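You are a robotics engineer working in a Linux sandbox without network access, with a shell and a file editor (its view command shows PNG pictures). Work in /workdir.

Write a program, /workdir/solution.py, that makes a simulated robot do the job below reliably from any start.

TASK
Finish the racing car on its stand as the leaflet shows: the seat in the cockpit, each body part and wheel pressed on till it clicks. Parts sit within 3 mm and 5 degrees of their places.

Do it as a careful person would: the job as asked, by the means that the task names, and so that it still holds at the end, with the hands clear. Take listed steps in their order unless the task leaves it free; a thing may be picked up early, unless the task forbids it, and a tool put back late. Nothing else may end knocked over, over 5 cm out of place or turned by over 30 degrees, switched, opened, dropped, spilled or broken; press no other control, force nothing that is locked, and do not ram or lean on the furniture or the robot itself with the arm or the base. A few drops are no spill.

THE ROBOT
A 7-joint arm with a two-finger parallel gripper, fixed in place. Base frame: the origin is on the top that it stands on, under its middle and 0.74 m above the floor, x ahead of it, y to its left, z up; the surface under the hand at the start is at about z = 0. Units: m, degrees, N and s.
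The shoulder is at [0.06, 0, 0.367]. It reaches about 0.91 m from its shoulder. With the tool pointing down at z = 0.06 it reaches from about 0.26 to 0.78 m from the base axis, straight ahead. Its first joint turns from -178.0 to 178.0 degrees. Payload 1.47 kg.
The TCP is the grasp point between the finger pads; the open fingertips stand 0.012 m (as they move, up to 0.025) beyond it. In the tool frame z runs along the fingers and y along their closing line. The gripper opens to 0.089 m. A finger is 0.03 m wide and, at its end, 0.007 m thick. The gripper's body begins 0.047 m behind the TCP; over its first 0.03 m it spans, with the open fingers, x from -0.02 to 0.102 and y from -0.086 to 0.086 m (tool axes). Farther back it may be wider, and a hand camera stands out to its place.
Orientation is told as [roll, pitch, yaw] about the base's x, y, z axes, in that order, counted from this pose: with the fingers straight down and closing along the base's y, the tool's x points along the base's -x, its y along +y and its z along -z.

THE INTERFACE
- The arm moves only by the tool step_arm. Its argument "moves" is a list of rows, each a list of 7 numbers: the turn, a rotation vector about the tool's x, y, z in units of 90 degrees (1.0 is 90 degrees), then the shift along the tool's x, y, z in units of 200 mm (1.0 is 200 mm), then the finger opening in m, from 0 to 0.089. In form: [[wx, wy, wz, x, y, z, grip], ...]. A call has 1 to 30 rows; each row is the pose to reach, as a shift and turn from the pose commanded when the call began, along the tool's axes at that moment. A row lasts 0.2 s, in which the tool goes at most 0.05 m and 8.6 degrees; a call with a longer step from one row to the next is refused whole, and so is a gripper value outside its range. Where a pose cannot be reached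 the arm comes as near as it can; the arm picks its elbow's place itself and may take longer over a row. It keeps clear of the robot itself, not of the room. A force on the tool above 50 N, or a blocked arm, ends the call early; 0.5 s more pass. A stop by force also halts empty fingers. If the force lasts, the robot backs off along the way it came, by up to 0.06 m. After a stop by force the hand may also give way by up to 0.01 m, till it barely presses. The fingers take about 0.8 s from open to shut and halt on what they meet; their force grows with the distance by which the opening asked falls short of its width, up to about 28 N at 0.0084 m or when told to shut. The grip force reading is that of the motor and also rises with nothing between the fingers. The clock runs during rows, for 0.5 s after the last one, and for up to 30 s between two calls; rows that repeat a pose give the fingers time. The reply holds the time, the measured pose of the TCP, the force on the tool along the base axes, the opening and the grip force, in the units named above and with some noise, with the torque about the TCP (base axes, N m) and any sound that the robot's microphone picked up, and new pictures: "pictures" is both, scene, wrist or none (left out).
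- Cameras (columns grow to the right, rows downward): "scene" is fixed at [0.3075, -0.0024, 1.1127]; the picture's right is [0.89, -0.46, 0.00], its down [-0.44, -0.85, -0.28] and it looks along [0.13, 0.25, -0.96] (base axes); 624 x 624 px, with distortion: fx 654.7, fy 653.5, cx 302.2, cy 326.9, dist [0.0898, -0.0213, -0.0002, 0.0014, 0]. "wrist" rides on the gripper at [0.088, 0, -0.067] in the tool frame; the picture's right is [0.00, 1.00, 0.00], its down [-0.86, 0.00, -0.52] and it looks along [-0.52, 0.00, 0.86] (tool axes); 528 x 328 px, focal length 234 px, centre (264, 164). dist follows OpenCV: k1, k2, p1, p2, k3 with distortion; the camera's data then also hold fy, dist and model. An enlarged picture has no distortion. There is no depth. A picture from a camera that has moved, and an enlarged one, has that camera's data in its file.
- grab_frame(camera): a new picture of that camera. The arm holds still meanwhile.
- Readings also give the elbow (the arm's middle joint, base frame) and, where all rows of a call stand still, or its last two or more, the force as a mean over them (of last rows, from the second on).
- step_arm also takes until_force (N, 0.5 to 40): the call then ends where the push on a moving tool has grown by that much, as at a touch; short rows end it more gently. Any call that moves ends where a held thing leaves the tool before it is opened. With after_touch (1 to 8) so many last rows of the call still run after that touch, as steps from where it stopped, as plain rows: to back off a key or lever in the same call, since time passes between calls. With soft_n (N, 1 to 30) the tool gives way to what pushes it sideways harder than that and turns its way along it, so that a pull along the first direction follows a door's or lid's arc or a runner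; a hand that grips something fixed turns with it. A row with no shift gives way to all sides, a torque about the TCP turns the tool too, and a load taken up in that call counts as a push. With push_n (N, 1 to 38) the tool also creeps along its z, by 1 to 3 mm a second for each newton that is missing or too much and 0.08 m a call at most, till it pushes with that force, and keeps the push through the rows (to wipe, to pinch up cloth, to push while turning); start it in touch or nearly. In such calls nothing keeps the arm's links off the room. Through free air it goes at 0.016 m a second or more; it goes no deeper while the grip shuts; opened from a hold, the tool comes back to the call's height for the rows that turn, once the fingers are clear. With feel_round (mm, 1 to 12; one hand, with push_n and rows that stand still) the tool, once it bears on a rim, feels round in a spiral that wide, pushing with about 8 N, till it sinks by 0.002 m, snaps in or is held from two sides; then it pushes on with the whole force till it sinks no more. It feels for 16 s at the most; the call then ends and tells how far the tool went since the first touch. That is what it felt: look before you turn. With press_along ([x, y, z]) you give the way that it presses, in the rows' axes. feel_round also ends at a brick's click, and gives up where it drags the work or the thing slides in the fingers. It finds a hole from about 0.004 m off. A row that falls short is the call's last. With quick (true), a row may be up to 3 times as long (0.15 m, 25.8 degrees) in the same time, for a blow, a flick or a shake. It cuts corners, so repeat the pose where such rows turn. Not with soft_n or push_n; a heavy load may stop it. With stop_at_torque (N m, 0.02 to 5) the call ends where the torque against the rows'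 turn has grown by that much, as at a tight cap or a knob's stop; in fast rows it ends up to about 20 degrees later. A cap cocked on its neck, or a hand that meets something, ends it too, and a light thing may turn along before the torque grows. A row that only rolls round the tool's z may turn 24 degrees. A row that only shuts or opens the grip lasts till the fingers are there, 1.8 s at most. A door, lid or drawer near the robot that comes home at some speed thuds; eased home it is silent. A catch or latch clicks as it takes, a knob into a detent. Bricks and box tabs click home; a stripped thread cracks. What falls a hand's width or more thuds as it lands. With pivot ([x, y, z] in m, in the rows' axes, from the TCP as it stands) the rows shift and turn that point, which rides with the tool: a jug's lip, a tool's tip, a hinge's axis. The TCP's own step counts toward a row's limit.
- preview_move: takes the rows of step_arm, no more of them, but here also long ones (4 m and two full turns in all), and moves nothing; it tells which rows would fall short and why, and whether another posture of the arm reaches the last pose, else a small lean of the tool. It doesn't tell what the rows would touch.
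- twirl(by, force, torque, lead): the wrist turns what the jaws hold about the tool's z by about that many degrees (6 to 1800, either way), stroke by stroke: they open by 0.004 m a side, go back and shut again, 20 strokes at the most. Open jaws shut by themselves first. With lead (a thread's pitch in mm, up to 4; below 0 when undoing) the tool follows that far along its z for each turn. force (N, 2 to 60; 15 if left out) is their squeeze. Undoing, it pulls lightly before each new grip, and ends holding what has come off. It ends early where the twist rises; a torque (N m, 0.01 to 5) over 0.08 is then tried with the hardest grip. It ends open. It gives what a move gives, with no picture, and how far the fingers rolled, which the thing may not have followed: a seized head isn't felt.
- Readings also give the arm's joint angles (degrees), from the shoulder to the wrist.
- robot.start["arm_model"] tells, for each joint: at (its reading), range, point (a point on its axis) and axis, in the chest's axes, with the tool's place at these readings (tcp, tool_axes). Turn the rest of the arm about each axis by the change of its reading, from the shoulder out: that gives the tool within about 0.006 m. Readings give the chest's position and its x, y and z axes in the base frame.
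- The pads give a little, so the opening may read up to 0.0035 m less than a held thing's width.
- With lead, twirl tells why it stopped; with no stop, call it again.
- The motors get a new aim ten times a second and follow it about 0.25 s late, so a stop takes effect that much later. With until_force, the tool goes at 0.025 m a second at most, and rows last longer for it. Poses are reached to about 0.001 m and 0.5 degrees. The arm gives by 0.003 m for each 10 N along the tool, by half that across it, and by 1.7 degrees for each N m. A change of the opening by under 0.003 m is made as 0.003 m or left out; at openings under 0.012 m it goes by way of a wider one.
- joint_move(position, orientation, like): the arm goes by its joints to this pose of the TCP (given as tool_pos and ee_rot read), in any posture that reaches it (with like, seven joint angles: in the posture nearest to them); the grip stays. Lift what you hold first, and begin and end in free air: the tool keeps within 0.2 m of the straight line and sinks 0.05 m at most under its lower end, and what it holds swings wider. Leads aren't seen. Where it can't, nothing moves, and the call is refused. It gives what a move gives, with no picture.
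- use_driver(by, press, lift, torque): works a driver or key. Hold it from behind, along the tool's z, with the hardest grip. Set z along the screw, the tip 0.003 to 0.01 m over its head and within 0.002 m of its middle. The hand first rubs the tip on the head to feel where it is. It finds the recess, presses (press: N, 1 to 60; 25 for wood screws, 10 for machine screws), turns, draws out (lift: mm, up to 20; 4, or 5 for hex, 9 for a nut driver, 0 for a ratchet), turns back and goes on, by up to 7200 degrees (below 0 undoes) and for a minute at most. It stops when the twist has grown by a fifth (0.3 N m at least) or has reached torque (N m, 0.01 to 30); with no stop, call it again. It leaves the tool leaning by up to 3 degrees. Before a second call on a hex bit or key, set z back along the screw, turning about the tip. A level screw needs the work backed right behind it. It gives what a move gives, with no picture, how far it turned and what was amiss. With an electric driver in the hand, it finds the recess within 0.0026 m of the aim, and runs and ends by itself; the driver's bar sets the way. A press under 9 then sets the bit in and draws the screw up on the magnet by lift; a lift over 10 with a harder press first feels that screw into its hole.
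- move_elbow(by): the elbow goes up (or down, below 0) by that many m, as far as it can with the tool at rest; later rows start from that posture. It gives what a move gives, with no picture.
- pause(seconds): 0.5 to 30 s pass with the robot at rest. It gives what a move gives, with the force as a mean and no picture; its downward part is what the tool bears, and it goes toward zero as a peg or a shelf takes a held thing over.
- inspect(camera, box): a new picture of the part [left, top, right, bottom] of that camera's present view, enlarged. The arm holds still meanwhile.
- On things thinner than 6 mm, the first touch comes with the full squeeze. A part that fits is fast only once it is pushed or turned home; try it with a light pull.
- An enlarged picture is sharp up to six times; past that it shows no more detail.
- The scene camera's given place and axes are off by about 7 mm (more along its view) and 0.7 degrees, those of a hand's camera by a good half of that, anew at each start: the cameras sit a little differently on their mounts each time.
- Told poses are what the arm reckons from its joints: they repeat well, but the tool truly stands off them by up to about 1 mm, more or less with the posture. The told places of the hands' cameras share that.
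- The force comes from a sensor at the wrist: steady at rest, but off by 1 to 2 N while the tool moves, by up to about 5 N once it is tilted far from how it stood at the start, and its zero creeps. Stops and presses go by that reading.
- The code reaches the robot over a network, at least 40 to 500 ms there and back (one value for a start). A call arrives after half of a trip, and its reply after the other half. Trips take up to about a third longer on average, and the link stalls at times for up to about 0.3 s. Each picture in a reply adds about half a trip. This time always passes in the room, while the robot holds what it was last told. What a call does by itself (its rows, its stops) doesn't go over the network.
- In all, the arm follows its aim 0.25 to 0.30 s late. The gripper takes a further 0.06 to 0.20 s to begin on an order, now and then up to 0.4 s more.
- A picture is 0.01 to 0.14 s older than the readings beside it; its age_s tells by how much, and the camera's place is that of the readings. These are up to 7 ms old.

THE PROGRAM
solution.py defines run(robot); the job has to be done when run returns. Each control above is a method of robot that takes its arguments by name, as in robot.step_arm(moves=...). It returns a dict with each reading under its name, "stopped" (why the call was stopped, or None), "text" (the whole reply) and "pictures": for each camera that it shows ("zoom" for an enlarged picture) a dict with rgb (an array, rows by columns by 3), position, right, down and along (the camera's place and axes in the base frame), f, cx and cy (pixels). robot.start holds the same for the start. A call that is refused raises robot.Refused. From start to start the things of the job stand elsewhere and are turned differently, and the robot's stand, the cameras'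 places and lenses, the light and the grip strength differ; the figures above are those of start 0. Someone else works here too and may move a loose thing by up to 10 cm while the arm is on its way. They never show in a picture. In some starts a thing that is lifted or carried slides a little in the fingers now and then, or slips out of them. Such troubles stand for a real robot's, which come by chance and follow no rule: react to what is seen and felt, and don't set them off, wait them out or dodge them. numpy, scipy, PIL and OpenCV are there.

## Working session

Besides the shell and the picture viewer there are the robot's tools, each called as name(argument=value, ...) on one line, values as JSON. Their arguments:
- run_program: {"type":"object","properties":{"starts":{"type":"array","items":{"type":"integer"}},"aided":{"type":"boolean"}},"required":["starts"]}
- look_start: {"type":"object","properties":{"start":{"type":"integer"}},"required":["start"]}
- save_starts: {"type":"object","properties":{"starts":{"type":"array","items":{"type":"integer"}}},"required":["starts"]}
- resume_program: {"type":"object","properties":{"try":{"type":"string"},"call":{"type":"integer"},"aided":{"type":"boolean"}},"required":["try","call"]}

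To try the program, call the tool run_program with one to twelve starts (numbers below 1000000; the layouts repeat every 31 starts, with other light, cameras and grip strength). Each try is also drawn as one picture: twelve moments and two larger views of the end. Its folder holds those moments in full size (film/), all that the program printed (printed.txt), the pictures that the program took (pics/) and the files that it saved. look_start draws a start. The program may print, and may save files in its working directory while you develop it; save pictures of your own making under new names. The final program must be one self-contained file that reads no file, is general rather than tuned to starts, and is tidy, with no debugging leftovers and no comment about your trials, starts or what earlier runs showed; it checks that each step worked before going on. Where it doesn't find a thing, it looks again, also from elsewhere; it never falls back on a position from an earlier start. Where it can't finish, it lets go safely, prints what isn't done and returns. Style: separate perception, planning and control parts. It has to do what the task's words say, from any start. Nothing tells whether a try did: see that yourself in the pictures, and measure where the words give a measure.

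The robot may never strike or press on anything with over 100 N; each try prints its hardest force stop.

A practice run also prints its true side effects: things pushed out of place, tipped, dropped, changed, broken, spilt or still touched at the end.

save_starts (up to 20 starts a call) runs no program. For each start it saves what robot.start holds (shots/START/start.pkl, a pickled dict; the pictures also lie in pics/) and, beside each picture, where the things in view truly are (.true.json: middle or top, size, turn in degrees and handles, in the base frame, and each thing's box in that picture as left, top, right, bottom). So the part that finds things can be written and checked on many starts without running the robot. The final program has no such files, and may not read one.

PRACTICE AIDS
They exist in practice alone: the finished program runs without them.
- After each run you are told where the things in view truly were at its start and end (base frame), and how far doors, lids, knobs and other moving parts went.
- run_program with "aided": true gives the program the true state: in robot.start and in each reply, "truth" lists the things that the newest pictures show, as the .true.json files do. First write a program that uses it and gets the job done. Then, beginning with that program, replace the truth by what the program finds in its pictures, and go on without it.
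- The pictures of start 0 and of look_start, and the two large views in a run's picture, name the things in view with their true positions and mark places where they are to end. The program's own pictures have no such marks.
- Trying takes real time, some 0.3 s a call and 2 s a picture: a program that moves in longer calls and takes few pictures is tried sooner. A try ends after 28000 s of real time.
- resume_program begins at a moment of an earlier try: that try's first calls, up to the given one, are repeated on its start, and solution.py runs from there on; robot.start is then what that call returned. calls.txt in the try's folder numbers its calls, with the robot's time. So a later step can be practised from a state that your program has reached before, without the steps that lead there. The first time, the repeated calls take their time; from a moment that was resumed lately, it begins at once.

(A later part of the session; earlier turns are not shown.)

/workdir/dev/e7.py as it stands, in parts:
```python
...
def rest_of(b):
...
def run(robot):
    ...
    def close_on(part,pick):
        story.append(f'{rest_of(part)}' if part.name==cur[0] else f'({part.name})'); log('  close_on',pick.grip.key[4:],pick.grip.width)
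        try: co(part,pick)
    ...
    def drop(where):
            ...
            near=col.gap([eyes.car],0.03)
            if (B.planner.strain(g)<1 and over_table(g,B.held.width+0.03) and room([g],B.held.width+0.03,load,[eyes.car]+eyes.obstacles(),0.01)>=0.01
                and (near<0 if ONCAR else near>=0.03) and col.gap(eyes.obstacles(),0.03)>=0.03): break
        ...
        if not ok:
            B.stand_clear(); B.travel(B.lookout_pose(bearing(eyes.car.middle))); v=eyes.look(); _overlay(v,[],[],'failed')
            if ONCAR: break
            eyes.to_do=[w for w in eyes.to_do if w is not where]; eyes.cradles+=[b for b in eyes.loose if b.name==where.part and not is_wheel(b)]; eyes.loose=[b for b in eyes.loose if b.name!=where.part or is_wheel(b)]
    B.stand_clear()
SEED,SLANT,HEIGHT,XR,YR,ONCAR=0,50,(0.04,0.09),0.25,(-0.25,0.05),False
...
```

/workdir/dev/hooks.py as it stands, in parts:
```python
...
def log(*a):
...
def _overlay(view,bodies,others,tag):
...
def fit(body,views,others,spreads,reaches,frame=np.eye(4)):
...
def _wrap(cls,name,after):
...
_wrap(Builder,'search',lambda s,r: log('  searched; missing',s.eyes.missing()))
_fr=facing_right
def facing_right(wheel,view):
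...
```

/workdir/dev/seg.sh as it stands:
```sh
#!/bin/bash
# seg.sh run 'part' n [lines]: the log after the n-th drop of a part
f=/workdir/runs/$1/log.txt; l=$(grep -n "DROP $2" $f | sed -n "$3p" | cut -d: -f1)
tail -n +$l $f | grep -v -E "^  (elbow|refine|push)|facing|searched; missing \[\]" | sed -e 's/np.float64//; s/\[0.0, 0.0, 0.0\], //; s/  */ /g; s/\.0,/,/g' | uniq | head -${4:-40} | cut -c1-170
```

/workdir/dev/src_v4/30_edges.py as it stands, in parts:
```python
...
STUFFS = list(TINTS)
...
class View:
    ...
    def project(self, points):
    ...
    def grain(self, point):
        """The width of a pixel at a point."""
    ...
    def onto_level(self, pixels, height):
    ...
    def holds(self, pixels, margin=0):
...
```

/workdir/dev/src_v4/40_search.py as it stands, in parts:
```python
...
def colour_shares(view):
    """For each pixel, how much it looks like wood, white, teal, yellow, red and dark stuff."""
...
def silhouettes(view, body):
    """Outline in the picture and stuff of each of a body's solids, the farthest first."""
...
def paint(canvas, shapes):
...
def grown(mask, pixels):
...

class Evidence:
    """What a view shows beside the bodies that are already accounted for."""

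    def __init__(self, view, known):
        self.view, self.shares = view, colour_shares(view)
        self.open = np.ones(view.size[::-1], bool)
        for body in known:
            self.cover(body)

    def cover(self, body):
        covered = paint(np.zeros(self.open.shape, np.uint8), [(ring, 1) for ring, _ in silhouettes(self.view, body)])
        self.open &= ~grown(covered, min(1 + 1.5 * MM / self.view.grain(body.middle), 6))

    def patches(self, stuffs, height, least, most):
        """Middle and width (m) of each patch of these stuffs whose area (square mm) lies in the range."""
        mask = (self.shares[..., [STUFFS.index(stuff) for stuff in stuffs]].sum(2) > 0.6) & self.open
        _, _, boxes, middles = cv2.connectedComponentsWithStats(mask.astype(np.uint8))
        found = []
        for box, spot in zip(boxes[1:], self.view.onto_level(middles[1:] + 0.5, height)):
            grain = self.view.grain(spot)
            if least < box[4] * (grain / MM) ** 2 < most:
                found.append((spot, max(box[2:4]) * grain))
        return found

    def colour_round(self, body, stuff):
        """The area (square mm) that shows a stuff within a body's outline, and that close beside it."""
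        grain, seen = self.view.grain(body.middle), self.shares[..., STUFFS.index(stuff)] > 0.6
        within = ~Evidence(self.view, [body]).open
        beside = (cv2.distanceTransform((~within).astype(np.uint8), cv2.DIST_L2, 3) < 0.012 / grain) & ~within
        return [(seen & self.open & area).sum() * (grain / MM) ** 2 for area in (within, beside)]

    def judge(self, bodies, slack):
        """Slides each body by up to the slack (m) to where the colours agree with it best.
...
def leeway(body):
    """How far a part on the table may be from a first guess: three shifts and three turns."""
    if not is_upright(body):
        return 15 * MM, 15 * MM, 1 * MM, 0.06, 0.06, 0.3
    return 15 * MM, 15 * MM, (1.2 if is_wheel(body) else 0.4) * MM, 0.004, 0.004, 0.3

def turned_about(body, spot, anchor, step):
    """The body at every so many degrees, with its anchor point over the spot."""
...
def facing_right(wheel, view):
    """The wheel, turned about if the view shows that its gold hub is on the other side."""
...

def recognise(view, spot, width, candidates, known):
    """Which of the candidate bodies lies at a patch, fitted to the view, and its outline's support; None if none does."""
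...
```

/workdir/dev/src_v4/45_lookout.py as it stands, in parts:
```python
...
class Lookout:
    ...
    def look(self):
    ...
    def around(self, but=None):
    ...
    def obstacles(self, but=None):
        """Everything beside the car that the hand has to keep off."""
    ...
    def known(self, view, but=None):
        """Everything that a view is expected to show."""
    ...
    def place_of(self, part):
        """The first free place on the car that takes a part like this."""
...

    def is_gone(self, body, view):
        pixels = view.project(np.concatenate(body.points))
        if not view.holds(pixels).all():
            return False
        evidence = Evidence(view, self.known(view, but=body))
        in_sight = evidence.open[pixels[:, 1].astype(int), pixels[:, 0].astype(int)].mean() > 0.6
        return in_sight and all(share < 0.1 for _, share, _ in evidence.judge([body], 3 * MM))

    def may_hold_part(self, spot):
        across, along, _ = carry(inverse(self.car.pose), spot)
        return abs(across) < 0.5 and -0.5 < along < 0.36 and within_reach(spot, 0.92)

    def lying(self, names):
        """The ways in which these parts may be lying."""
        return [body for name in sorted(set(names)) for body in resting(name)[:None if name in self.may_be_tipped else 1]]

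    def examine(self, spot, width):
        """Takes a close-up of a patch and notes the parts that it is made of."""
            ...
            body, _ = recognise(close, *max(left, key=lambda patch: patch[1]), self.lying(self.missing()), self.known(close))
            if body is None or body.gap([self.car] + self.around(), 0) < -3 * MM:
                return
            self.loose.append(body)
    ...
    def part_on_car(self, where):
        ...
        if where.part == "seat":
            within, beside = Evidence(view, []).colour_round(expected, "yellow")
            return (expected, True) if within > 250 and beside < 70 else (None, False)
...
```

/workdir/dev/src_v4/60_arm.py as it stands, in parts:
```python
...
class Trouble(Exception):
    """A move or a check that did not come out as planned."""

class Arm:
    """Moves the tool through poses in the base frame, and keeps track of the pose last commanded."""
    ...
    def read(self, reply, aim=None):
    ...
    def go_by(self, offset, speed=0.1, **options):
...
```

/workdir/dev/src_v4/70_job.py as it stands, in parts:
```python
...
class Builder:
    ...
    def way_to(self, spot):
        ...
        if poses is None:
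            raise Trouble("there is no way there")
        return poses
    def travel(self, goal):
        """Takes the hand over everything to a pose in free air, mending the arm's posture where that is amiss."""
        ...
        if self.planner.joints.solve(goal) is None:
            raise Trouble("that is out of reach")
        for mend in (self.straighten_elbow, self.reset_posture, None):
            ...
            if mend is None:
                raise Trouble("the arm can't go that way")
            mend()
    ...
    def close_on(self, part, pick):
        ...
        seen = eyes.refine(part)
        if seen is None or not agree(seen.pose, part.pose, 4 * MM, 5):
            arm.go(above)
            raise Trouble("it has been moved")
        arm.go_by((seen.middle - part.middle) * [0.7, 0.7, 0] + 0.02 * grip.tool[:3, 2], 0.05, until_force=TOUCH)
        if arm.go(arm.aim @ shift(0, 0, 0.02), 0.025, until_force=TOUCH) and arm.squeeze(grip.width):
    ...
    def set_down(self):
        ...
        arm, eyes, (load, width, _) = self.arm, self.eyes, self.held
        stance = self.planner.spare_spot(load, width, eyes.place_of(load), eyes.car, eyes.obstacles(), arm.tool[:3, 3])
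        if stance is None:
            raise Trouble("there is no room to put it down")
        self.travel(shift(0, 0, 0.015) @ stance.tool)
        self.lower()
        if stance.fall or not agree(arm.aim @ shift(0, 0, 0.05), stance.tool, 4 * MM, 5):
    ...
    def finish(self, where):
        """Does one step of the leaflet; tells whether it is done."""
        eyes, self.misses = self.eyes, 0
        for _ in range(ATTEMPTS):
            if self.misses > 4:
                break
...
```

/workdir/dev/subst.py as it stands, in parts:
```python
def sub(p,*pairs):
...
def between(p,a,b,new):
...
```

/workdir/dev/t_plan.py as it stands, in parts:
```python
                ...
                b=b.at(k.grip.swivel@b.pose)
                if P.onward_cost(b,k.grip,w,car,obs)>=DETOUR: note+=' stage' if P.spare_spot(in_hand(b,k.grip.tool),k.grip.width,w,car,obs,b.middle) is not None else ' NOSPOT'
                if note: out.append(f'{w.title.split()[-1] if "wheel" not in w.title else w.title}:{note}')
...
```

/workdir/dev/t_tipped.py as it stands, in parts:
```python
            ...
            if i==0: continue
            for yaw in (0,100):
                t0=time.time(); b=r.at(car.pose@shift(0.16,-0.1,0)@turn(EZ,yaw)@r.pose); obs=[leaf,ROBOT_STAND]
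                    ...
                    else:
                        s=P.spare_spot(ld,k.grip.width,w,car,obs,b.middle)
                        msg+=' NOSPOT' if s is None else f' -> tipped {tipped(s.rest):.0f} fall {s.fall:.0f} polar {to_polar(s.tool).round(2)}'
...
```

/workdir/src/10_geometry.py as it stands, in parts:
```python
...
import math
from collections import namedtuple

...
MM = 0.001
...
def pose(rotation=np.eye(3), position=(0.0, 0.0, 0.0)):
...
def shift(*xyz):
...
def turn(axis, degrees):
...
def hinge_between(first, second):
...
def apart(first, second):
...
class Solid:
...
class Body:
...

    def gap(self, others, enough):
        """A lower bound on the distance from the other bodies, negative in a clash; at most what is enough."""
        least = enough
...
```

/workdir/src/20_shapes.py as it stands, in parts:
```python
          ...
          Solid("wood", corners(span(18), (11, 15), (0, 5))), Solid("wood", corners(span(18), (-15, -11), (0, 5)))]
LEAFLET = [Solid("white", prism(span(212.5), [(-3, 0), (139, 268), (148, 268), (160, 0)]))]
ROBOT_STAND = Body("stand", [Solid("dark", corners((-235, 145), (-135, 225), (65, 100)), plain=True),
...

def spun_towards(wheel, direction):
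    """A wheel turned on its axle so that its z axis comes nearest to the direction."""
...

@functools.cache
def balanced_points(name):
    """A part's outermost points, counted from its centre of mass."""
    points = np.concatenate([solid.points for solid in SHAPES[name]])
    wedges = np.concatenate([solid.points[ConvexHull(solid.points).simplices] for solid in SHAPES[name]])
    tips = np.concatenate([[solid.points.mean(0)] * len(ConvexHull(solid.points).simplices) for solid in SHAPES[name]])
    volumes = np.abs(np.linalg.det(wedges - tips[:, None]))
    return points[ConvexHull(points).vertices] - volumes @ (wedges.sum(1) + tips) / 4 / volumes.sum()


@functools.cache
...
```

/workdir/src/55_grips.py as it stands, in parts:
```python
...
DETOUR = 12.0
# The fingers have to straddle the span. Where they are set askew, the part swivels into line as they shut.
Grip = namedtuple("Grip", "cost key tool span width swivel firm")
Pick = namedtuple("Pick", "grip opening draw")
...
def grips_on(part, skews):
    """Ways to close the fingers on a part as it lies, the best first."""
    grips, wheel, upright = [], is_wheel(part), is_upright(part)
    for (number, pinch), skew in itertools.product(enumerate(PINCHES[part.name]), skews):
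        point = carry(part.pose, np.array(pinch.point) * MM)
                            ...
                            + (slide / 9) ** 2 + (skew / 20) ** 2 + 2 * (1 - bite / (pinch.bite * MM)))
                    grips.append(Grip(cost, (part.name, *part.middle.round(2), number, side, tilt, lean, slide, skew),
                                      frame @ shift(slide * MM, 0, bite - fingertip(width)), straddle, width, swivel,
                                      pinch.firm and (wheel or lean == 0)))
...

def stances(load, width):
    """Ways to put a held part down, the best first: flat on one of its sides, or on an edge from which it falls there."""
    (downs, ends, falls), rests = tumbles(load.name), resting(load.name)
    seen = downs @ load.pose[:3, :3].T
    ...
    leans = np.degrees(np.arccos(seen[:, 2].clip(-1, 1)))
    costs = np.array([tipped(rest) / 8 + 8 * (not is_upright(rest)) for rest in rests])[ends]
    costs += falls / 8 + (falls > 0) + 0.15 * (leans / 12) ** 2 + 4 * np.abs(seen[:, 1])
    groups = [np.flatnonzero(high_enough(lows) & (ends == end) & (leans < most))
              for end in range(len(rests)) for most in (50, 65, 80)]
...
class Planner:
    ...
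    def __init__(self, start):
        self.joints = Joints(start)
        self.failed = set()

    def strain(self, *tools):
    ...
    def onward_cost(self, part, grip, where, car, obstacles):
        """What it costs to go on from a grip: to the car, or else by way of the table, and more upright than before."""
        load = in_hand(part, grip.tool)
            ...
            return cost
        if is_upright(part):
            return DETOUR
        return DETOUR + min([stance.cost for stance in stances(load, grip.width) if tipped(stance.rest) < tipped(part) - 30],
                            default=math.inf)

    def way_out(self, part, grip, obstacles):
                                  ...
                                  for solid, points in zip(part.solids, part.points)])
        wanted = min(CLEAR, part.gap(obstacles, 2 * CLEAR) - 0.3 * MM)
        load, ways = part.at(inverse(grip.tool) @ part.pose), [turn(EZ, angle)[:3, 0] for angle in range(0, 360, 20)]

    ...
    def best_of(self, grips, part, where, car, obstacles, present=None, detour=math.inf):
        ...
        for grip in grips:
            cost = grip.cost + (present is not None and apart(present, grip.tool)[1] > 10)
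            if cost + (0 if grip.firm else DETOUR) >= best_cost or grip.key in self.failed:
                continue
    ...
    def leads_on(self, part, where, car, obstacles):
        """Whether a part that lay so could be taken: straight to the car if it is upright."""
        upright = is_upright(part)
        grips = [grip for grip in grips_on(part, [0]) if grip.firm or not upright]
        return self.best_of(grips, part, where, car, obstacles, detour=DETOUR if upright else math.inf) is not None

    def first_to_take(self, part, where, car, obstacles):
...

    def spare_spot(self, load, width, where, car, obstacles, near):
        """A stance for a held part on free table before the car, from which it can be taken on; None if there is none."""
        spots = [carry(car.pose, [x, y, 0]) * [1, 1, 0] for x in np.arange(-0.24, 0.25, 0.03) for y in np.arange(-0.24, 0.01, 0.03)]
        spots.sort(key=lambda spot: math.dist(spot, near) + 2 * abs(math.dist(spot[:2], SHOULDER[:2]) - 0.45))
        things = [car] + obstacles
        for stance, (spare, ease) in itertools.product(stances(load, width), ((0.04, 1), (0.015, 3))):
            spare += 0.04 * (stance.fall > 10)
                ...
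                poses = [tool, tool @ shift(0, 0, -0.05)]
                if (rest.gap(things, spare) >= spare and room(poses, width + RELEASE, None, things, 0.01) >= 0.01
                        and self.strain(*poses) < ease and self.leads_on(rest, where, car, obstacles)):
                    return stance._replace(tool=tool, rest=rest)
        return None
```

View /workdir/v/a.png

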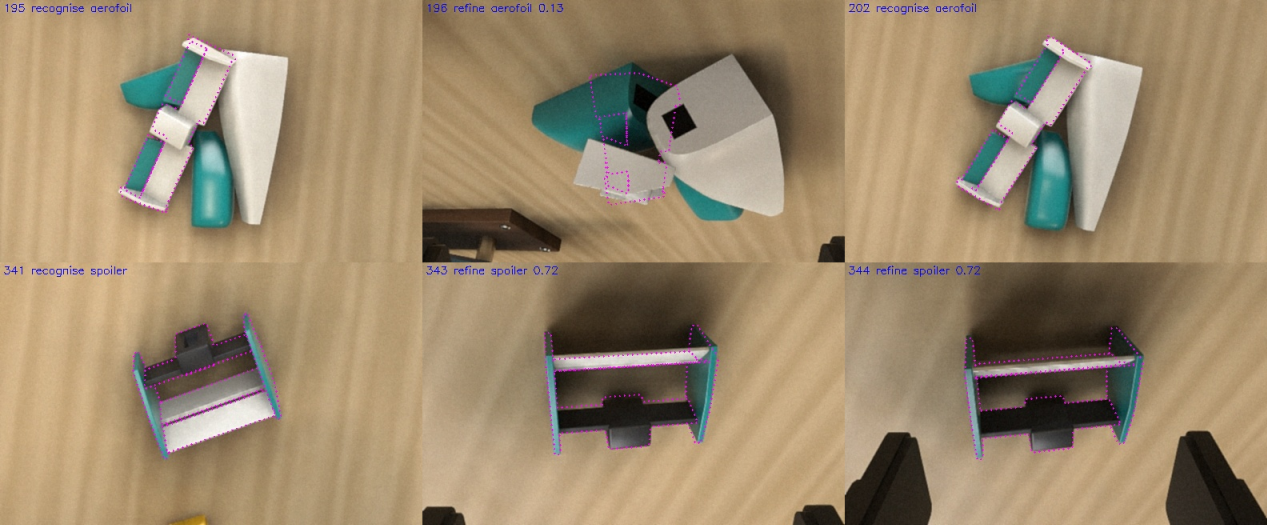

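```bash
cd /workdir/dev && ./seg.sh 035_start2 'left pod' 3 30; echo; ./seg.sh 035_start2 'cowl' 2 22; echo; ./seg.sh 035_start2 'front wheel' 1 3;  sed -n "$(grep -n 'DROP front' ../runs/035_start2/log.txt | cut -d: -f1),\$p" ../runs/035_start2/log.txt | grep -E "facing|rec#|close_on|set down|>>" | head -24 | cut -c1-150
```

```text
 DROP left pod [ -24.99 -195. 82.11 -17.14 13.84 -37.28]
== left side pod True call 662 t 952.3
 travel -> [ 28.43 0.44 0.42 180. 0. -27. ] j [-124, 30, 156, 137, -19, 45, 14.0] call 665
 rec#105 [0.378, 0.069, 0.015] ('left pod', [0.3868, 0.074, 0.0129], 8.8, -0.03, 1.0)
 pick left pod ((1, 1, 0, 9, 0, 0), (0.0708), False)
 travel -> [15.76 0.33 0.12 6.96 -9.39 1.15] j [-54, 10, 70, 154, -39, 30, -138.0] call 672
 fit#106 refine left pod sup 1.00 moved [-1.65 -0.11 0.22 0.47 -0.05 0.08]
 pick left pod ((1, 1, 0, 9, 0, 0), (0.0708), False)
 close_on (1, 1, 0, 9, 0, 0) 0.056799999999999996
 fit#107 refine left pod sup 1.00 moved [-0.1 -0.16 -0.24 0.17 -0.02 0.07]
 fit#108 load_in left pod sup 0.98 moved [-0.07 0.38 -0.04 -0.03 0.01 0.5 ]
 opening 0.0582
 travel -> [22.49 0.35 0.05 67.3 -4.85 8.57] j [1, 23, 20, 143, -31, 26, -87.0] call 686
 call 687 step_arm {'until_force': 3.5} stopped in row 18: FORCE | force: [-0.1, 0.7, 0.9] / gripper_width: 0.0582
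 set down
 pick left pod ((1, 1, -12, 0, 0, 0), (0.0708), False)
 travel -> [ 25.6 0.34 0.12 70.81 -11.46 -3.59] j [-4, 4, 30, 155, -39, 22, -72.0] call 693
 fit#109 refine left pod sup 1.00 moved [-0.41 0.41 0.08 1.6 1.16 0.35]
 pick left pod ((1, 1, -12, 0, 0, 0), (0.0708), False)
 close_on (1, 1, -12, 0, 0, 0) 0.056799999999999996
 fit#110 refine left pod sup 1.00 moved [ 0.08 0.01 -0.2 -0.27 -0.5 0.25]
 fit#111 load_in left pod sup 1.00 moved [-0.43 -0.39 0.05 0.04 0. -0.25]
 opening 0.057
 travel -> [ 22.93 0.35 0.05 68.54 -12.55 -4.43] j [3, 22, 17, 147, -73, 20, -45.0] call 707
 call 708 step_arm {'until_force': 3.5} stopped in row 18: FORCE | force: [0, 0.8, 1.3] / gripper_width: 0.057
 set down
 pick left pod ((1, 1, -12, 0, 0, 0), (0.0708), False)
 travel -> [ 25.6 0.34 0.12 70.81 -11.46 -3.59] j [-4, 4, 31, 155, -39, 22, -72.0] call 714
 fit#112 refine left pod sup 0.99 moved [-0.47 -0.74 0.28 1.64 0.98 -0.73]
 pick left pod ((1, 1, -12, 0, 0, 0), (0.0708), False)

 DROP cowl [ 123.88 -132.85 128.68 -64.25 -0.36 14.64]
== engine cowl True call 967 t 1390.7
 travel -> [ 28.02 0.44 0.42 180. -0. -27. ] j [38, -28, -8, 138, -7, 43, 5.0] call 969
 rec#150 [0.438, 0.233, 0.015] ('cowl', [0.4397, 0.2239, 0.0235], -174.9, -0.95, 1.0)
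 pick cowl ((2, 1, -24, 0, -9, 0), (0.0415), False)
 travel -> [ 34.11 0.46 0.11 116.4 -19.17 15.23] j [45, 31, -4, 112, -18, 56, -44.0] call 975
 fit#151 refine cowl sup 1.00 moved [-0.62 0.12 -0.55 0.77 1.08 0.22]
 pick cowl ((2, 1, -24, 0, -9, 0), (0.0415), False)
 close_on (2, 1, -24, 0, -9, 0) 0.0275
 fit#152 refine cowl sup 0.95 moved [-0.09 0.05 -0.55 0.02 0.16 -0.02]
 fit#153 load_in cowl sup 0.80 moved [-0.32 -0.5 -0.1 -0.01 0.14 0.29]
 opening 0.0285
 preview would fall short: row 18 (row 18: the arm would meet the robot's body; short by 0.006 m and 0.0 degrees; another posture of the arm reaches the last pose)
 ! travel the arm can't go that way
 ! set_down the arm can't go that way
>> engine cowl: the arm can't go that way
 preview would fall short: row 18 (row 18: the arm would meet the robot's body; short by 0.006 m and 0.0 degrees; another posture of the arm reaches the last pose)
 ! travel the arm can't go that way
 ! set_down the arm can't go that way
>> engine cowl: the arm can't go that way
 preview would fall short: row 18 (row 18: the arm would meet the robot's body; short by 0.006 m and 0.0 degrees; another posture of the arm reaches the last pose)
 ! travel the arm can't go that way

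 DROP front wheel [ 187.25 -191.41 33.19 -27.16 -6.11 13.7 ]
== right front wheel True call 1730 t 2491.7
 travel -> [ 16.5 0.44 0.42 180. -0. -27. ] j [40, -29, -20, 137, -16, 44, 12.0] call 1733
   facing eye -1.00 gold 0.00 flipped False
   rec#267 [0.546, 0.132, 0.015] ('front wheel', [0.5471, 0.1323, 0.0109], 60.4, -0.0, 1.0)
   facing eye -0.62 gold 0.00 flipped False
  close_on (8, 1, -24, 0, 9, 0) 0.0418
   facing eye -0.51 gold 0.00 flipped False
  set down
   facing eye 0.48 gold 1.00 flipped False
  close_on (0, -1, 0, 0, 0, 0) 0.0418
   facing eye 0.60 gold 0.95 flipped False
>> right front wheel: it doesn't go on
>> right front wheel: it doesn't go on
  set down
   facing eye 0.48 gold 0.96 flipped False
  close_on (0, -1, 0, 0, 0, 0) 0.0418
   facing eye 0.60 gold 0.93 flipped False
>> right front wheel: it doesn't go on
>> right front wheel: it doesn't go on
  set down
   facing eye 0.46 gold 0.97 flipped False
  close_on (0, -1, 0, 0, 0, 0) 0.0418
   facing eye 0.59 gold 0.96 flipped False
>> right front wheel: it doesn't go on
>> right front wheel: it doesn't go on
  set down
```

```bash
cd /workdir && python3 - <<'P'
exec(open('dev/subst.py').read())
# ---- shapes
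sub('src/20_shapes.py',
('''LEAFLET = [Solid("white", prism(span(212.5), [(-3, 0), (139, 268), (148, 268), (160, 0)]))]''',
 '''LEAFLET = [Solid("white", prism(span(212.5), [(-3, 0), (139, 268), (148, 268), (160, 0)]), plain=True)]'''),
('''def spun_towards(wheel, direction):''','''def lies_flat(body):
    """Whether a part rests on the table alone, rather than being propped up on something."""
    slack = 3 if is_upright(body) else 9
    slant = min(hinge_between(body.pose[2, :3], rest.pose[2, :3])[1] for rest in resting(body.name))
    return body.low[2] < 3.5 * MM and min(slant, tipped(body)) < slack


def spun_towards(wheel, direction):'''),
('''@functools.cache
def tumbles(name):''','''@functools.cache
def propped(name):
    """Rough guesses at how a part may lie when it has fallen on something: leaning on it, or on top of it."""
    leaning = [on_table(rest.at(turn(axis, angle) @ rest.pose)) for rest in resting(name)
               for axis in (EX, EY) for angle in (-30, 30)]
    return leaning + [rest.at(shift(0, 0, 0.04) @ rest.pose) for rest in resting(name)]


@functools.cache
def tumbles(name):'''))
sub('src/10_geometry.py',('''    def gap(self, others, enough):
        """A lower''','''    def off(self, other):
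        """How far the same shape at another pose is off this one, at its farthest point."""
        return np.linalg.norm(np.concatenate(self.points) - np.concatenate(other.points), axis=1).max()

    def gap(self, others, enough):
        """A lower'''))
# ---- search
between('src/40_search.py','class Evidence:','    def patches(','''class Evidence:
    """What a view shows beside the bodies that are already accounted for."""

    def __init__(self, view, known):
        self.view, self.shares = view, colour_shares(view)
        self.open = np.ones(view.size[::-1], bool)
        for body in known:
            self.open &= self.unexplained(body)

    def area_of(self, body, stuff=None):
        """The pixels that a body, or its pieces of one stuff, may cover."""
        shapes = [(ring, 1) for ring, kind in silhouettes(self.view, body) if stuff in (None, STUFFS[kind])]
        return grown(paint(np.zeros(self.open.shape, np.uint8), shapes), min(1 + 1.5 * MM / self.view.grain(body.middle), 6))

    def showing(self, stuff):
        return self.shares[..., STUFFS.index(stuff)] > 0.6

    def unexplained(self, body):
        """The pixels beside a body, and those before it with a bright colour that it doesn't have there."""
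        strange = [self.showing(stuff) & ~self.area_of(body, stuff) for stuff in ("white", "teal", "yellow")
                   if not all(solid.plain for solid in body.solids)]
        return np.any([~self.area_of(body), *strange], axis=0)

''')
sub('src/40_search.py',('''        grain, seen = self.view.grain(body.middle), self.shares[..., STUFFS.index(stuff)] > 0.6
        within = ~Evidence(self.view, [body]).open
''','''        grain, within = self.view.grain(body.middle), self.area_of(body)
'''),("[(seen & self.open & area).sum()","[(self.showing(stuff) & area).sum()"),
('''    if not is_upright(body):
        return 15 * MM, 15 * MM, 1 * MM, 0.06, 0.06, 0.3
''','''    if not lies_flat(body):
        return 15 * MM, 15 * MM, 15 * MM, 0.3, 0.3, 0.3
    if not is_upright(body):
        return 15 * MM, 15 * MM, 1 * MM, 0.06, 0.06, 0.3
'''))
between('src/40_search.py','def recognise(',None,'''def could_lie(body, known):
    """Whether a part is clear of the other things, or else is propped on one of them."""
    gap = body.gap(known, 0.01)
    return gap > -3 * MM if lies_flat(body) else -8 * MM < gap < 6 * MM and body.low[2] > -5 * MM


def recognise(view, spot, width, candidates, known):
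    """Which of the candidate bodies lies at a patch, fitted to the view, and its outline's support; None if none does."""
    evidence = Evidence(view, known)
    guesses = []
    for body in candidates:
        reach = max(width, np.linalg.norm((body.high - body.low)[:2])) / 2
        over = view.onto_level(view.project(spot)[None], body.middle[2])[0]
        guesses += evidence.judge(turned_about(body, over, body.middle, 15), min(reach, 0.06))
    finalists = {True: [], False: []}
    for _, share, body in sorted(guesses, key=lambda verdict: -verdict[0]):
        if share > 0.15 and sum(map(len, finalists.values())) < 16:
            alike = finalists[bool(lies_flat(body))]
            if len(alike) < 8 and not any(other.name == body.name and apart(other.pose, body.pose)[1] < 40 for other in alike):
                alike.append(body)
    verdicts = []
    for guess in finalists[True] + finalists[False]:
        reaches = (0.007, 0.004, 0.002, 0.001) if lies_flat(guess) else (0.010, 0.007, 0.005, 0.003, 0.002, 0.001)
        body, support = fit(guess, [view], known, leeway(guess), reaches)
        verdicts += [(area * (1 + support + 0.1 * lies_flat(body)), body, support) for area, share, _ in evidence.judge([body], 0)
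                     if share > 0.4 and support > 0.4 and could_lie(body, known)]
    if not verdicts:
        return None, 0.0
    _, best, support = max(verdicts, key=lambda verdict: verdict[0])
    return facing_right(best, view) if is_wheel(best) else best, support
''')
# ---- lookout
between('src/45_lookout.py','    def is_gone(','    def may_hold_part','''    def is_gone(self, body, view):
        """Whether a part's spot is in sight, and shows nothing like it or shows it better a little way off."""
        pixels = view.project(np.concatenate(body.points))
        if not view.holds(pixels).all():
            return False
        evidence = Evidence(view, self.known(view, but=body))
        if evidence.open[pixels[:, 1].astype(int), pixels[:, 0].astype(int)].mean() < 0.6:
            return False
        area, share, _ = evidence.judge([body], 2 * MM)[0]
        best, _, _ = evidence.judge(turned_about(body, body.middle, body.middle, 15), 0.03)[0]
        return share < 0.1 or best > 1.3 * area + 60

''')
sub('src/45_lookout.py',('''        return [body for name in sorted(set(names)) for body in resting(name)[:None if name in self.may_be_tipped else 1]]
''','''        return [body for name in sorted(set(names))
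                for body in (resting(name) + propped(name) if name in self.may_be_tipped else resting(name)[:1])]
'''),("            if body is None or body.gap([self.car] + self.around(), 0) < -3 * MM:\n","            if body is None:\n"),
("Evidence(view, []).colour_round","Evidence(view, []).colour_round"))
# ---- grips
sub('src/55_grips.py',
("    grips, wheel, upright = [], is_wheel(part), is_upright(part)\n","    grips, wheel, upright = [], is_wheel(part), is_upright(part) and lies_flat(part)\n"),
('''def stances(load, width):
    """Ways to put a held part down, the best first: flat on one of its sides, or on an edge from which it falls there."""
''','''def awkwardness(part):
    """A cost for the turning that a part needs till it stands upright."""
    return 0.0 if is_upright(part) else 8 + tipped(part) / 8


def stances(load, width, spare=0.0):
    """Ways to put a held part down, the best first: flat on one of its sides, or on an edge from which it falls there."""
'''),
("[tipped(rest) / 8 + 8 * (not is_upright(rest)) for rest in rests]","[awkwardness(rest) for rest in rests]"),
("high_enough(lows) &","high_enough(lows - spare * (leans > 30)) &"),
("        self.failed = set()\n","        self.failed, self.tried = set(), Counter()\n"),
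('''to the car, or else by way of the table, and more upright than before."""''','''to the car, or else by way of the table."""'''),
('''        if is_upright(part):
            return DETOUR
        return DETOUR + min([stance.cost for stance in stances(load, grip.width) if tipped(stance.rest) < tipped(part) - 30],
                            default=math.inf)
''','''        if is_upright(part):
            return DETOUR
        return DETOUR + min([stance.cost for stance in stances(load, grip.width, 2 * MM)], default=math.inf)
'''),
("            cost = grip.cost + (present is not None and apart(present, grip.tool)[1] > 10)\n",
 "            cost = grip.cost + 2 * self.tried[grip.kind] + (present is not None and apart(present, grip.tool)[1] > 10)\n"),
('"cost key tool span width swivel firm"','"cost kind key tool span width swivel firm"'),
('''Grip(cost, (part.name, *part.middle.round(2), number, side, tilt, lean, slide, skew),
''','''Grip(cost, (part.name, number, side), (part.name, *part.middle.round(2), number, side, tilt, lean, slide, skew),
'''),
('''        """Whether a part that lay so could be taken: straight to the car if it is upright."""
        upright = is_upright(part)
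        grips = [grip for grip in grips_on(part, [0]) if grip.firm or not upright]
        return self.best_of(grips, part, where, car, obstacles, detour=DETOUR if upright else math.inf) is not None
''','''        """Whether a part that lay so could be taken: straight to the car if it is upright, else to a better stance."""
        grips = [grip for grip in grips_on(part, [0]) if grip.firm or not is_upright(part)]
        return self.best_of(grips, part, where, car, obstacles, detour=DETOUR + awkwardness(part)) is not None
'''),
("        wanted = min(CLEAR, part.gap(obstacles, 2 * CLEAR) - 0.3 * MM)\n","        wanted = min(CLEAR, part.gap(obstacles, 3 * CLEAR) - (0.3 if lies_flat(part) else 2) * MM)\n"),
('''    def spare_spot(self, load, width, where, car, obstacles, near):
        """A stance for a held part on free table before the car, from which it can be taken on; None if there is none."""
''','''    def spare_spots(self, load, width, where, car, obstacles, near):
        """Stances for a held part on free table before the car from which it can be taken on, each unlike those before."""
'''),
("        things = [car] + obstacles\n        for stance, (spare","        things, offered = [car] + obstacles, []\n        for stance, (spare"),
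('''                if (rest.gap(things, spare) >= spare and room''','''                if (not any(agree(tool, other, 0.2, 30) for other in offered)
                        and rest.gap(things, spare) >= spare and room'''),
('''                    return stance._replace(tool=tool, rest=rest)
        return None
''','''                    offered.append(tool)
                    yield stance._replace(tool=tool, rest=rest)
'''))
sub('src/10_geometry.py',("from collections import namedtuple","from collections import Counter, namedtuple"))
# ---- job
sub('src/70_job.py',
("        if seen is None or not agree(seen.pose, part.pose, 4 * MM, 5):\n","        if seen is None or seen.off(part) > 5.5 * MM:\n"),
("        arm.go_by((seen.middle - part.middle) * [0.7, 0.7, 0]","        self.planner.tried[grip.kind] += 1\n        arm.go_by((seen.middle - part.middle) * [0.7, 0.7, 0]"),
('''        stance = self.planner.spare_spot(load, width, eyes.place_of(load), eyes.car, eyes.obstacles(), arm.tool[:3, 3])
        if stance is None:
            raise Trouble("there is no room to put it down")
        self.travel(shift(0, 0, 0.015) @ stance.tool)
''','''        for stance in self.planner.spare_spots(load, width, eyes.place_of(load), eyes.car, eyes.obstacles(), arm.tool[:3, 3]):
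            with contextlib.suppress(NoWay):
                self.travel(shift(0, 0, 0.015) @ stance.tool)
                break
        else:
            raise Trouble("there is no room to put it down")
'''),
('raise Trouble("there is no way there")','raise NoWay("there is no way there")'),
('raise Trouble("that is out of reach")','raise NoWay("that is out of reach")'),
('''raise Trouble("the arm can't go that way")''','''raise NoWay("the arm can't go that way")'''),
("        eyes, self.misses = self.eyes, 0\n","        eyes, self.misses = self.eyes, 0\n        self.planner.tried.clear()\n"))
sub('src/60_arm.py',('''class Arm:''','''class NoWay(Trouble):
    """A move that can't be made, and so wasn't begun."""


class Arm:'''))
sub('dev/e7.py',("            if (B.planner.strain(g)<1 and","            if (math.dist(spot[:2],SHOULDER[:2])>0.3 and B.planner.strain(g)<1 and"),
("""v=eyes.look(); _overlay(v,[],[],'failed')
            if ONCAR: break
            eyes.to_do=[w for w in eyes.to_do if w is not where]; eyes.cradles+=[b for b in eyes.loose if b.name==where.part and not is_wheel(b)]; eyes.loose=[b for b in eyes.loose if b.name!=where.part or is_wheel(b)]
""","""v=eyes.look(); _overlay(v,[],[],'failed')
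            break
"""),("story.append(f'{rest_of(part)}' if","story.append(f'{rest_of(part)}'+'p'*(not lies_flat(part)) if"))
sub('dev/hooks.py',("_fr=facing_right","_wrap(Lookout,'is_gone',lambda s,r,b,v: r and log('  forgot',b.name,_overlay(v,[b],[],'forgot')))\n_fr=facing_right"))
sub('dev/t_tipped.py',("s=P.spare_spot(ld,k.grip.width,w,car,obs,b.middle)","s=next(P.spare_spots(ld,k.grip.width,w,car,obs,b.middle),None)"))
sub('dev/t_plan.py',("P.spare_spot(in_hand(b,k.grip.tool),k.grip.width,w,car,obs,b.middle) is","next(P.spare_spots(in_hand(b,k.grip.tool),k.grip.width,w,car,obs,b.middle),None) is"))
P
dev/build.sh dev/hooks.py dev/e7.py; cd dev; sed -i 's/for yaw in (0,100)/for yaw in (100,)/' t_tipped.py; python3 t_tipped.py | cut -c1-100
```

```text
seat [105 189 189 154 156] 0.1s
   1 [ 1. -0. -0.] 100 (3, -1, -12, 0, 14, 0) -> tipped 0 fall 22 polar [ 21.24   0.53   0.03 290.44
   2 [-1. -0. -0.] 100 (3, 1, -12, 0, 14, 0) -> tipped 0 fall 18 polar [ 18.2    0.52   0.03 286.98 
   3 [-0.  1. -0.] 100 (2, 1, -12, 9, 9, 0) -> tipped 0 fall 19 polar [ 17.04   0.54   0.03 277.75 -
   4 [-0.  -0.7  0.7] 100 (2, -1, -24, 0, 0, 0) -> tipped 0 fall 47 polar [ 18.3    0.52   0.03 285.
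right pod [230 182 226 191  22] 0.2s
   1 [-1.  0.  0.] 100 (1, 1, -12, 0, 9, 0) -> tipped 0 fall 25 polar [ 23.5    0.53   0.03 293.32 -
   2 [-0.   0.1  1. ] 100 (1, -1, -12, 0, 0, 0) -> tipped 93 fall 16 polar [ 17.39   0.54   0.03 286
   3 [1. 0. 0.] 100 (1, -1, -12, 0, 0, 0) -> tipped 0 fall 36 polar [ 14.55   0.51   0.03 104.07  43
   4 [-0. -1. -0.] 100 (4, -1, -12, 0, 0, 0) -> tipped 0 fall 18 polar [ 18.66   0.55   0.03 288.59 
cowl [222 246 246 116   1   1] 0.2s
   1 [1. 0. 0.] 100 (5, -1, 0, 0, 0, 0) -> tipped 0 fall 33 polar [ 14.88   0.49   0.04 152.47  48.1
   2 [-1.  0.  0.] 100 (4, 1, 0, 0, 0, 0) -> tipped 0 fall 34 polar [ 12.97   0.46   0.04 326.75  48
   3 [-0.   0.3  0.9] 100 (1, -1, 24, 0, 0, 0) -> tipped 0 fall 65 polar [ 19.21   0.49   0.09 111.2
   4 [0.5 0.3 0.8] 100 (1, 1, -24, -9, 0, 0) -> tipped 0 fall 65 polar [14.26  0.52  0.1  70.67 64.8
   5 [-0.5  0.3  0.8] 100 (1, 1, -24, 9, 0, 0) -> tipped 0 fall 65 polar [13.26  0.54  0.1  95.83 69
aerofoil [257 299  70] 0.1s
   1 [-0.  -0.1  1. ] 100 (2, 1, -36, 0, -9, 0) -> tipped 0 fall 66 polar [ 15.12   0.51   0.09 283.
   2 [-0.  1. -0.] 100 (4, 1, 0, 0, 0, 0) -> tipped 0 fall 29 polar [ 11.55   0.49   0.03 321.11  52
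nose [235 274  97 100] 0.2s
   1 [-0.  -0.1  1. ] 100 (4, -1, 0, 0, 0, 0) -> tipped 176 fall 0 polar [ 22.06   0.48   0.03 305.3
   2 [ 1.  -0.1  0.1] 100 (6, -1, 0, 0, 0, 0) -> tipped 0 fall 34 polar [  6.06   0.46   0.03 136.44
   3 [-1.  -0.1  0.1] 100 (5, 1, 0, 0, 0, 0) -> tipped 0 fall 32 polar [  6.91   0.47   0.04 313.04 
spoiler [122 281 294  75  33  33] 0.0s
   1 [-0.   1.  -0.2] 100 (1, 1, -12, 9, 0, 0) -> tipped 0 fall 0 polar [30.06  0.51  0.04 67.47 60.
   2 [-0.  -1.  -0.1] 100 (2, -1, -12, 0, 0, 0) -> tipped 0 fall 18 polar [21.4   0.54  0.03 66.34 5
   3 [-0.  -0.1  1. ] 100 (2, -1, -12, 0, 0, 0) -> tipped 87 fall 24 polar [ 23.86   0.54   0.03 293
   4 [ 1. -0. -0.] 100 (4, -1, -24, 0, 0, 0) -> tipped 0 fall 0 polar [ 16.66   0.54   0.04 286.66 -
   5 [-1. -0. -0.] 100 (3, 1, -24, 0, 0, 0) -> tipped 0 fall 0 polar [ 16.65   0.54   0.04 286.65 -6
front wheel [  1 331 327] 0.1s
   1 [ 1. -0. -0.] 100 (6, -1, -24, 0, 9, 0) -> tipped 0 fall 0 polar [ 14.45   0.54   0.04 284.45 -
   2 [-1. -0. -0.] 100 (0, -1, 36, 9, 3, 0) direct 5.1s
rear wheel [  1 261 263] 0.1s
   1 [ 1. -0. -0.] 100 (8, -1, -24, 0, 9, 0) -> tipped 0 fall 0 polar [ 14.14   0.54   0.03 284.14 -
   2 [-1. -0. -0.] 100 (0, 1, 48, 0, 3, 0) direct 7.5s
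```

```bash
cd /workdir && sed -i 's|else 8 + tipped(part) / 8|else 8 + tipped(part) / 4|' src/55_grips.py && dev/build.sh dev/hooks.py dev/e7.py; cd dev; python3 t_tipped.py | grep -E "tipped [1-9]|NO|^nose" -A0 | cut -c1-140
```

```text
   2 [-0.   0.1  1. ] 100 (1, -1, -12, 0, 0, 0) -> tipped 93 fall 16 polar [ 17.39   0.54   0.03 286.84 -57.49  17.6 ] 4.4s
--
nose [235 274  97 100] 0.2s
   1 [-0.  -0.1  1. ] 100 (2, -1, -12, 0, 0, 0) -> tipped 93 fall 31 polar [  4.44   0.5    0.06 138.49  74.77  13.12] 2.5s
--
   3 [-0.  -0.1  1. ] 100 (2, -1, -12, 0, 0, 0) -> tipped 87 fall 24 polar [ 23.86   0.54   0.03 293.56 -47.76  21.35] 4.5s
```

run_program(starts=[0,2,4], aided=true)

```text
start 0: the program ran to its end; ended at 416 s after 295 calls; force stops 0; side effects: none; picture: runs/036_start0/film.png
truly, at the start (base frame, m): racing seat middle [0.282, 0.227, 0.018], turned 159.0 degrees; front aerofoil middle [0.491, 0.178, 0.008], turned 61.0 degrees; nose cone middle [0.704, 0.427, 0.009], turned 97.0 degrees; left side pod middle [0.39, 0.102, 0.012], turned 136.0 degrees; right side pod middle [0.493, 0.023, 0.012], turned -93.0 degrees; engine cowl middle [0.056, 0.424, 0.018], turned 122.0 degrees; tail spoiler middle [0.609, 0.129, 0.021], turned -121.0 degrees; yellow-ringed slick tyre middle [0.206, 0.325, 0.024], turned 0.0 degrees; red-ringed slick tyre middle [0.13, 0.325, 0.024], turned 0.0 degrees; yellow-ringed slick tyre middle [0.534, 0.325, 0.024], turned 0.0 degrees; red-ringed slick tyre middle [0.61, 0.325, 0.024], turned 0.0 degrees; car leaflet middle [0.419, 0.538, 0.133], turned -1.0 degrees
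truly, at the end (base frame, m): racing seat middle [0.514, 0.016, 0.018], turned -57.0 degrees; front aerofoil middle [0.491, 0.178, 0.008], turned 61.0 degrees; nose cone middle [0.704, 0.427, 0.009], turned 97.0 degrees; left side pod middle [0.39, 0.102, 0.012], turned 136.0 degrees; right side pod middle [0.476, 0.024, 0.012], turned -94.0 degrees; engine cowl middle [0.056, 0.424, 0.018], turned 122.0 degrees; tail spoiler middle [0.609, 0.129, 0.021], turned -121.0 degrees; yellow-ringed slick tyre middle [0.206, 0.325, 0.024], turned 0.0 degrees; red-ringed slick tyre middle [0.13, 0.325, 0.024], turned 0.0 degrees; yellow-ringed slick tyre middle [0.534, 0.325, 0.024], turned 0.0 degrees; red-ringed slick tyre middle [0.61, 0.325, 0.024], turned 0.0 degrees; car leaflet middle [0.419, 0.538, 0.133], turned -1.0 degrees
seat | 0 | 1 !missed_it 1 1 !missed_it 1 2 !missed_it 2 0 !been_moved 4p !been_moved 4p !been_moved 4 !missed_it !no_grip_is_to_be_had !no_grip_is_to_be_had FAILED

start 2: the program ran to its end; ended at 732 s after 480 calls; force stops 0; side effects: none; picture: runs/036_start2/film.png
truly, at the start (base frame, m): racing seat middle [0.19, 0.248, 0.018], turned -37.0 degrees; front aerofoil middle [0.468, 0.084, 0.008], turned -136.0 degrees; nose cone middle [0.5, 0.296, 0.009], turned -62.0 degrees; left side pod middle [0.015, 0.461, 0.012], turned 134.0 degrees; right side pod middle [0.347, 0.178, 0.012], turned -66.0 degrees; engine cowl middle [0.462, 0.2, 0.018], turned 85.0 degrees; tail spoiler middle [0.69, 0.33, 0.021], turned 78.0 degrees; yellow-ringed slick tyre middle [0.156, 0.375, 0.024], turned 0.0 degrees; red-ringed slick tyre middle [0.08, 0.375, 0.024], turned 0.0 degrees; yellow-ringed slick tyre middle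 [0.484, 0.375, 0.024], turned 0.0 degrees; red-ringed slick tyre middle [0.56, 0.375, 0.024], turned 0.0 degrees; car leaflet middle [0.325, 0.563, 0.133], turned 0.0 degrees
truly, at the end (base frame, m): racing seat middle [0.32, 0.3, 0.056], turned 0.0 degrees; front aerofoil middle [0.468, 0.084, 0.008], turned -136.0 degrees; nose cone middle [0.5, 0.296, 0.009], turned -62.0 degrees; left side pod middle [0.015, 0.461, 0.012], turned 134.0 degrees; right side pod middle [0.314, 0.139, 0.013], turned -30.0 degrees; engine cowl middle [0.462, 0.2, 0.018], turned 85.0 degrees; tail spoiler middle [0.69, 0.33, 0.021], turned 78.0 degrees; yellow-ringed slick tyre middle [0.156, 0.375, 0.024], turned -6.0 degrees; red-ringed slick tyre middle [0.08, 0.375, 0.024], turned -27.0 degrees; yellow-ringed slick tyre middle [0.484, 0.375, 0.024], turned 0.0 degrees; red-ringed slick tyre middle [0.56, 0.375, 0.024], turned 0.0 degrees; car leaflet middle [0.325, 0.563, 0.133], turned 0.0 degrees
seat | 3 0 | !no_grip_is_to_be_had 2 2 0 | 4 4 0
right side pod | 0 0 | 0 0 | 1 0 | !no_grip_is_to_be_had !no_grip_is_to_be_had !no_grip_is_to_be_had !no_grip_is_to_be_had !no_grip_is_to_be_had FAILED

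start 4: the program ran to its end; ended at 2412 s after 1363 calls; force stops 0; side effects: none; picture: runs/036_start4/film.png
truly, at the start (base frame, m): racing seat middle [0.75, 0.161, 0.018], turned -43.0 degrees; front aerofoil middle [0.324, 0.205, 0.008], turned 60.0 degrees; nose cone middle [0.654, -0.007, 0.009], turned 24.0 degrees; left side pod middle [0.421, 0.171, 0.012], turned 125.0 degrees; right side pod middle [0.56, 0.147, 0.012], turned 89.0 degrees; engine cowl middle [0.498, 0.38, 0.018], turned 152.0 degrees; tail spoiler middle [0.659, 0.303, 0.021], turned 148.0 degrees; yellow-ringed slick tyre middle [0.256, 0.375, 0.024], turned 0.0 degrees; red-ringed slick tyre middle [0.18, 0.375, 0.024], turned 0.0 degrees; yellow-ringed slick tyre middle [0.584, 0.375, 0.024], turned 0.0 degrees; red-ringed slick tyre middle [0.66, 0.375, 0.024], turned 0.0 degrees
truly, at the end (base frame, m): racing seat middle [0.42, 0.3, 0.056], turned 0.0 degrees; front aerofoil middle [0.324, 0.205, 0.008], turned 60.0 degrees; nose cone middle [0.654, -0.007, 0.009], turned 23.0 degrees; left side pod middle [0.392, 0.333, 0.046], turned 0.0 degrees; right side pod middle [0.449, 0.333, 0.046], turned 0.0 degrees; engine cowl middle [0.505, 0.094, 0.018], turned 4.0 degrees; tail spoiler middle [0.659, 0.303, 0.021], turned 148.0 degrees; yellow-ringed slick tyre middle [0.256, 0.375, 0.024], turned 0.0 degrees; red-ringed slick tyre middle [0.18, 0.375, 0.024], turned 0.0 degrees; yellow-ringed slick tyre middle [0.584, 0.375, 0.024], turned 0.0 degrees; red-ringed slick tyre middle [0.66, 0.375, 0.024], turned 0.0 degrees; car leaflet middle [0.327, 0.575, 0.133], turned 1.0 degrees
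seat | 2 2 0 | 1 1 !been_moved 1 1 0 | 2 0
right side pod | 2 3 0 | 1 0 | 1p 1 0
left side pod | 2 4 0 | 0 | 3 !been_moved 0
engine cowl | 0 0 | 0 | !no_grip_is_to_be_had 1 1 1 1 1 1 1 1 1 1 3 FAILED
```

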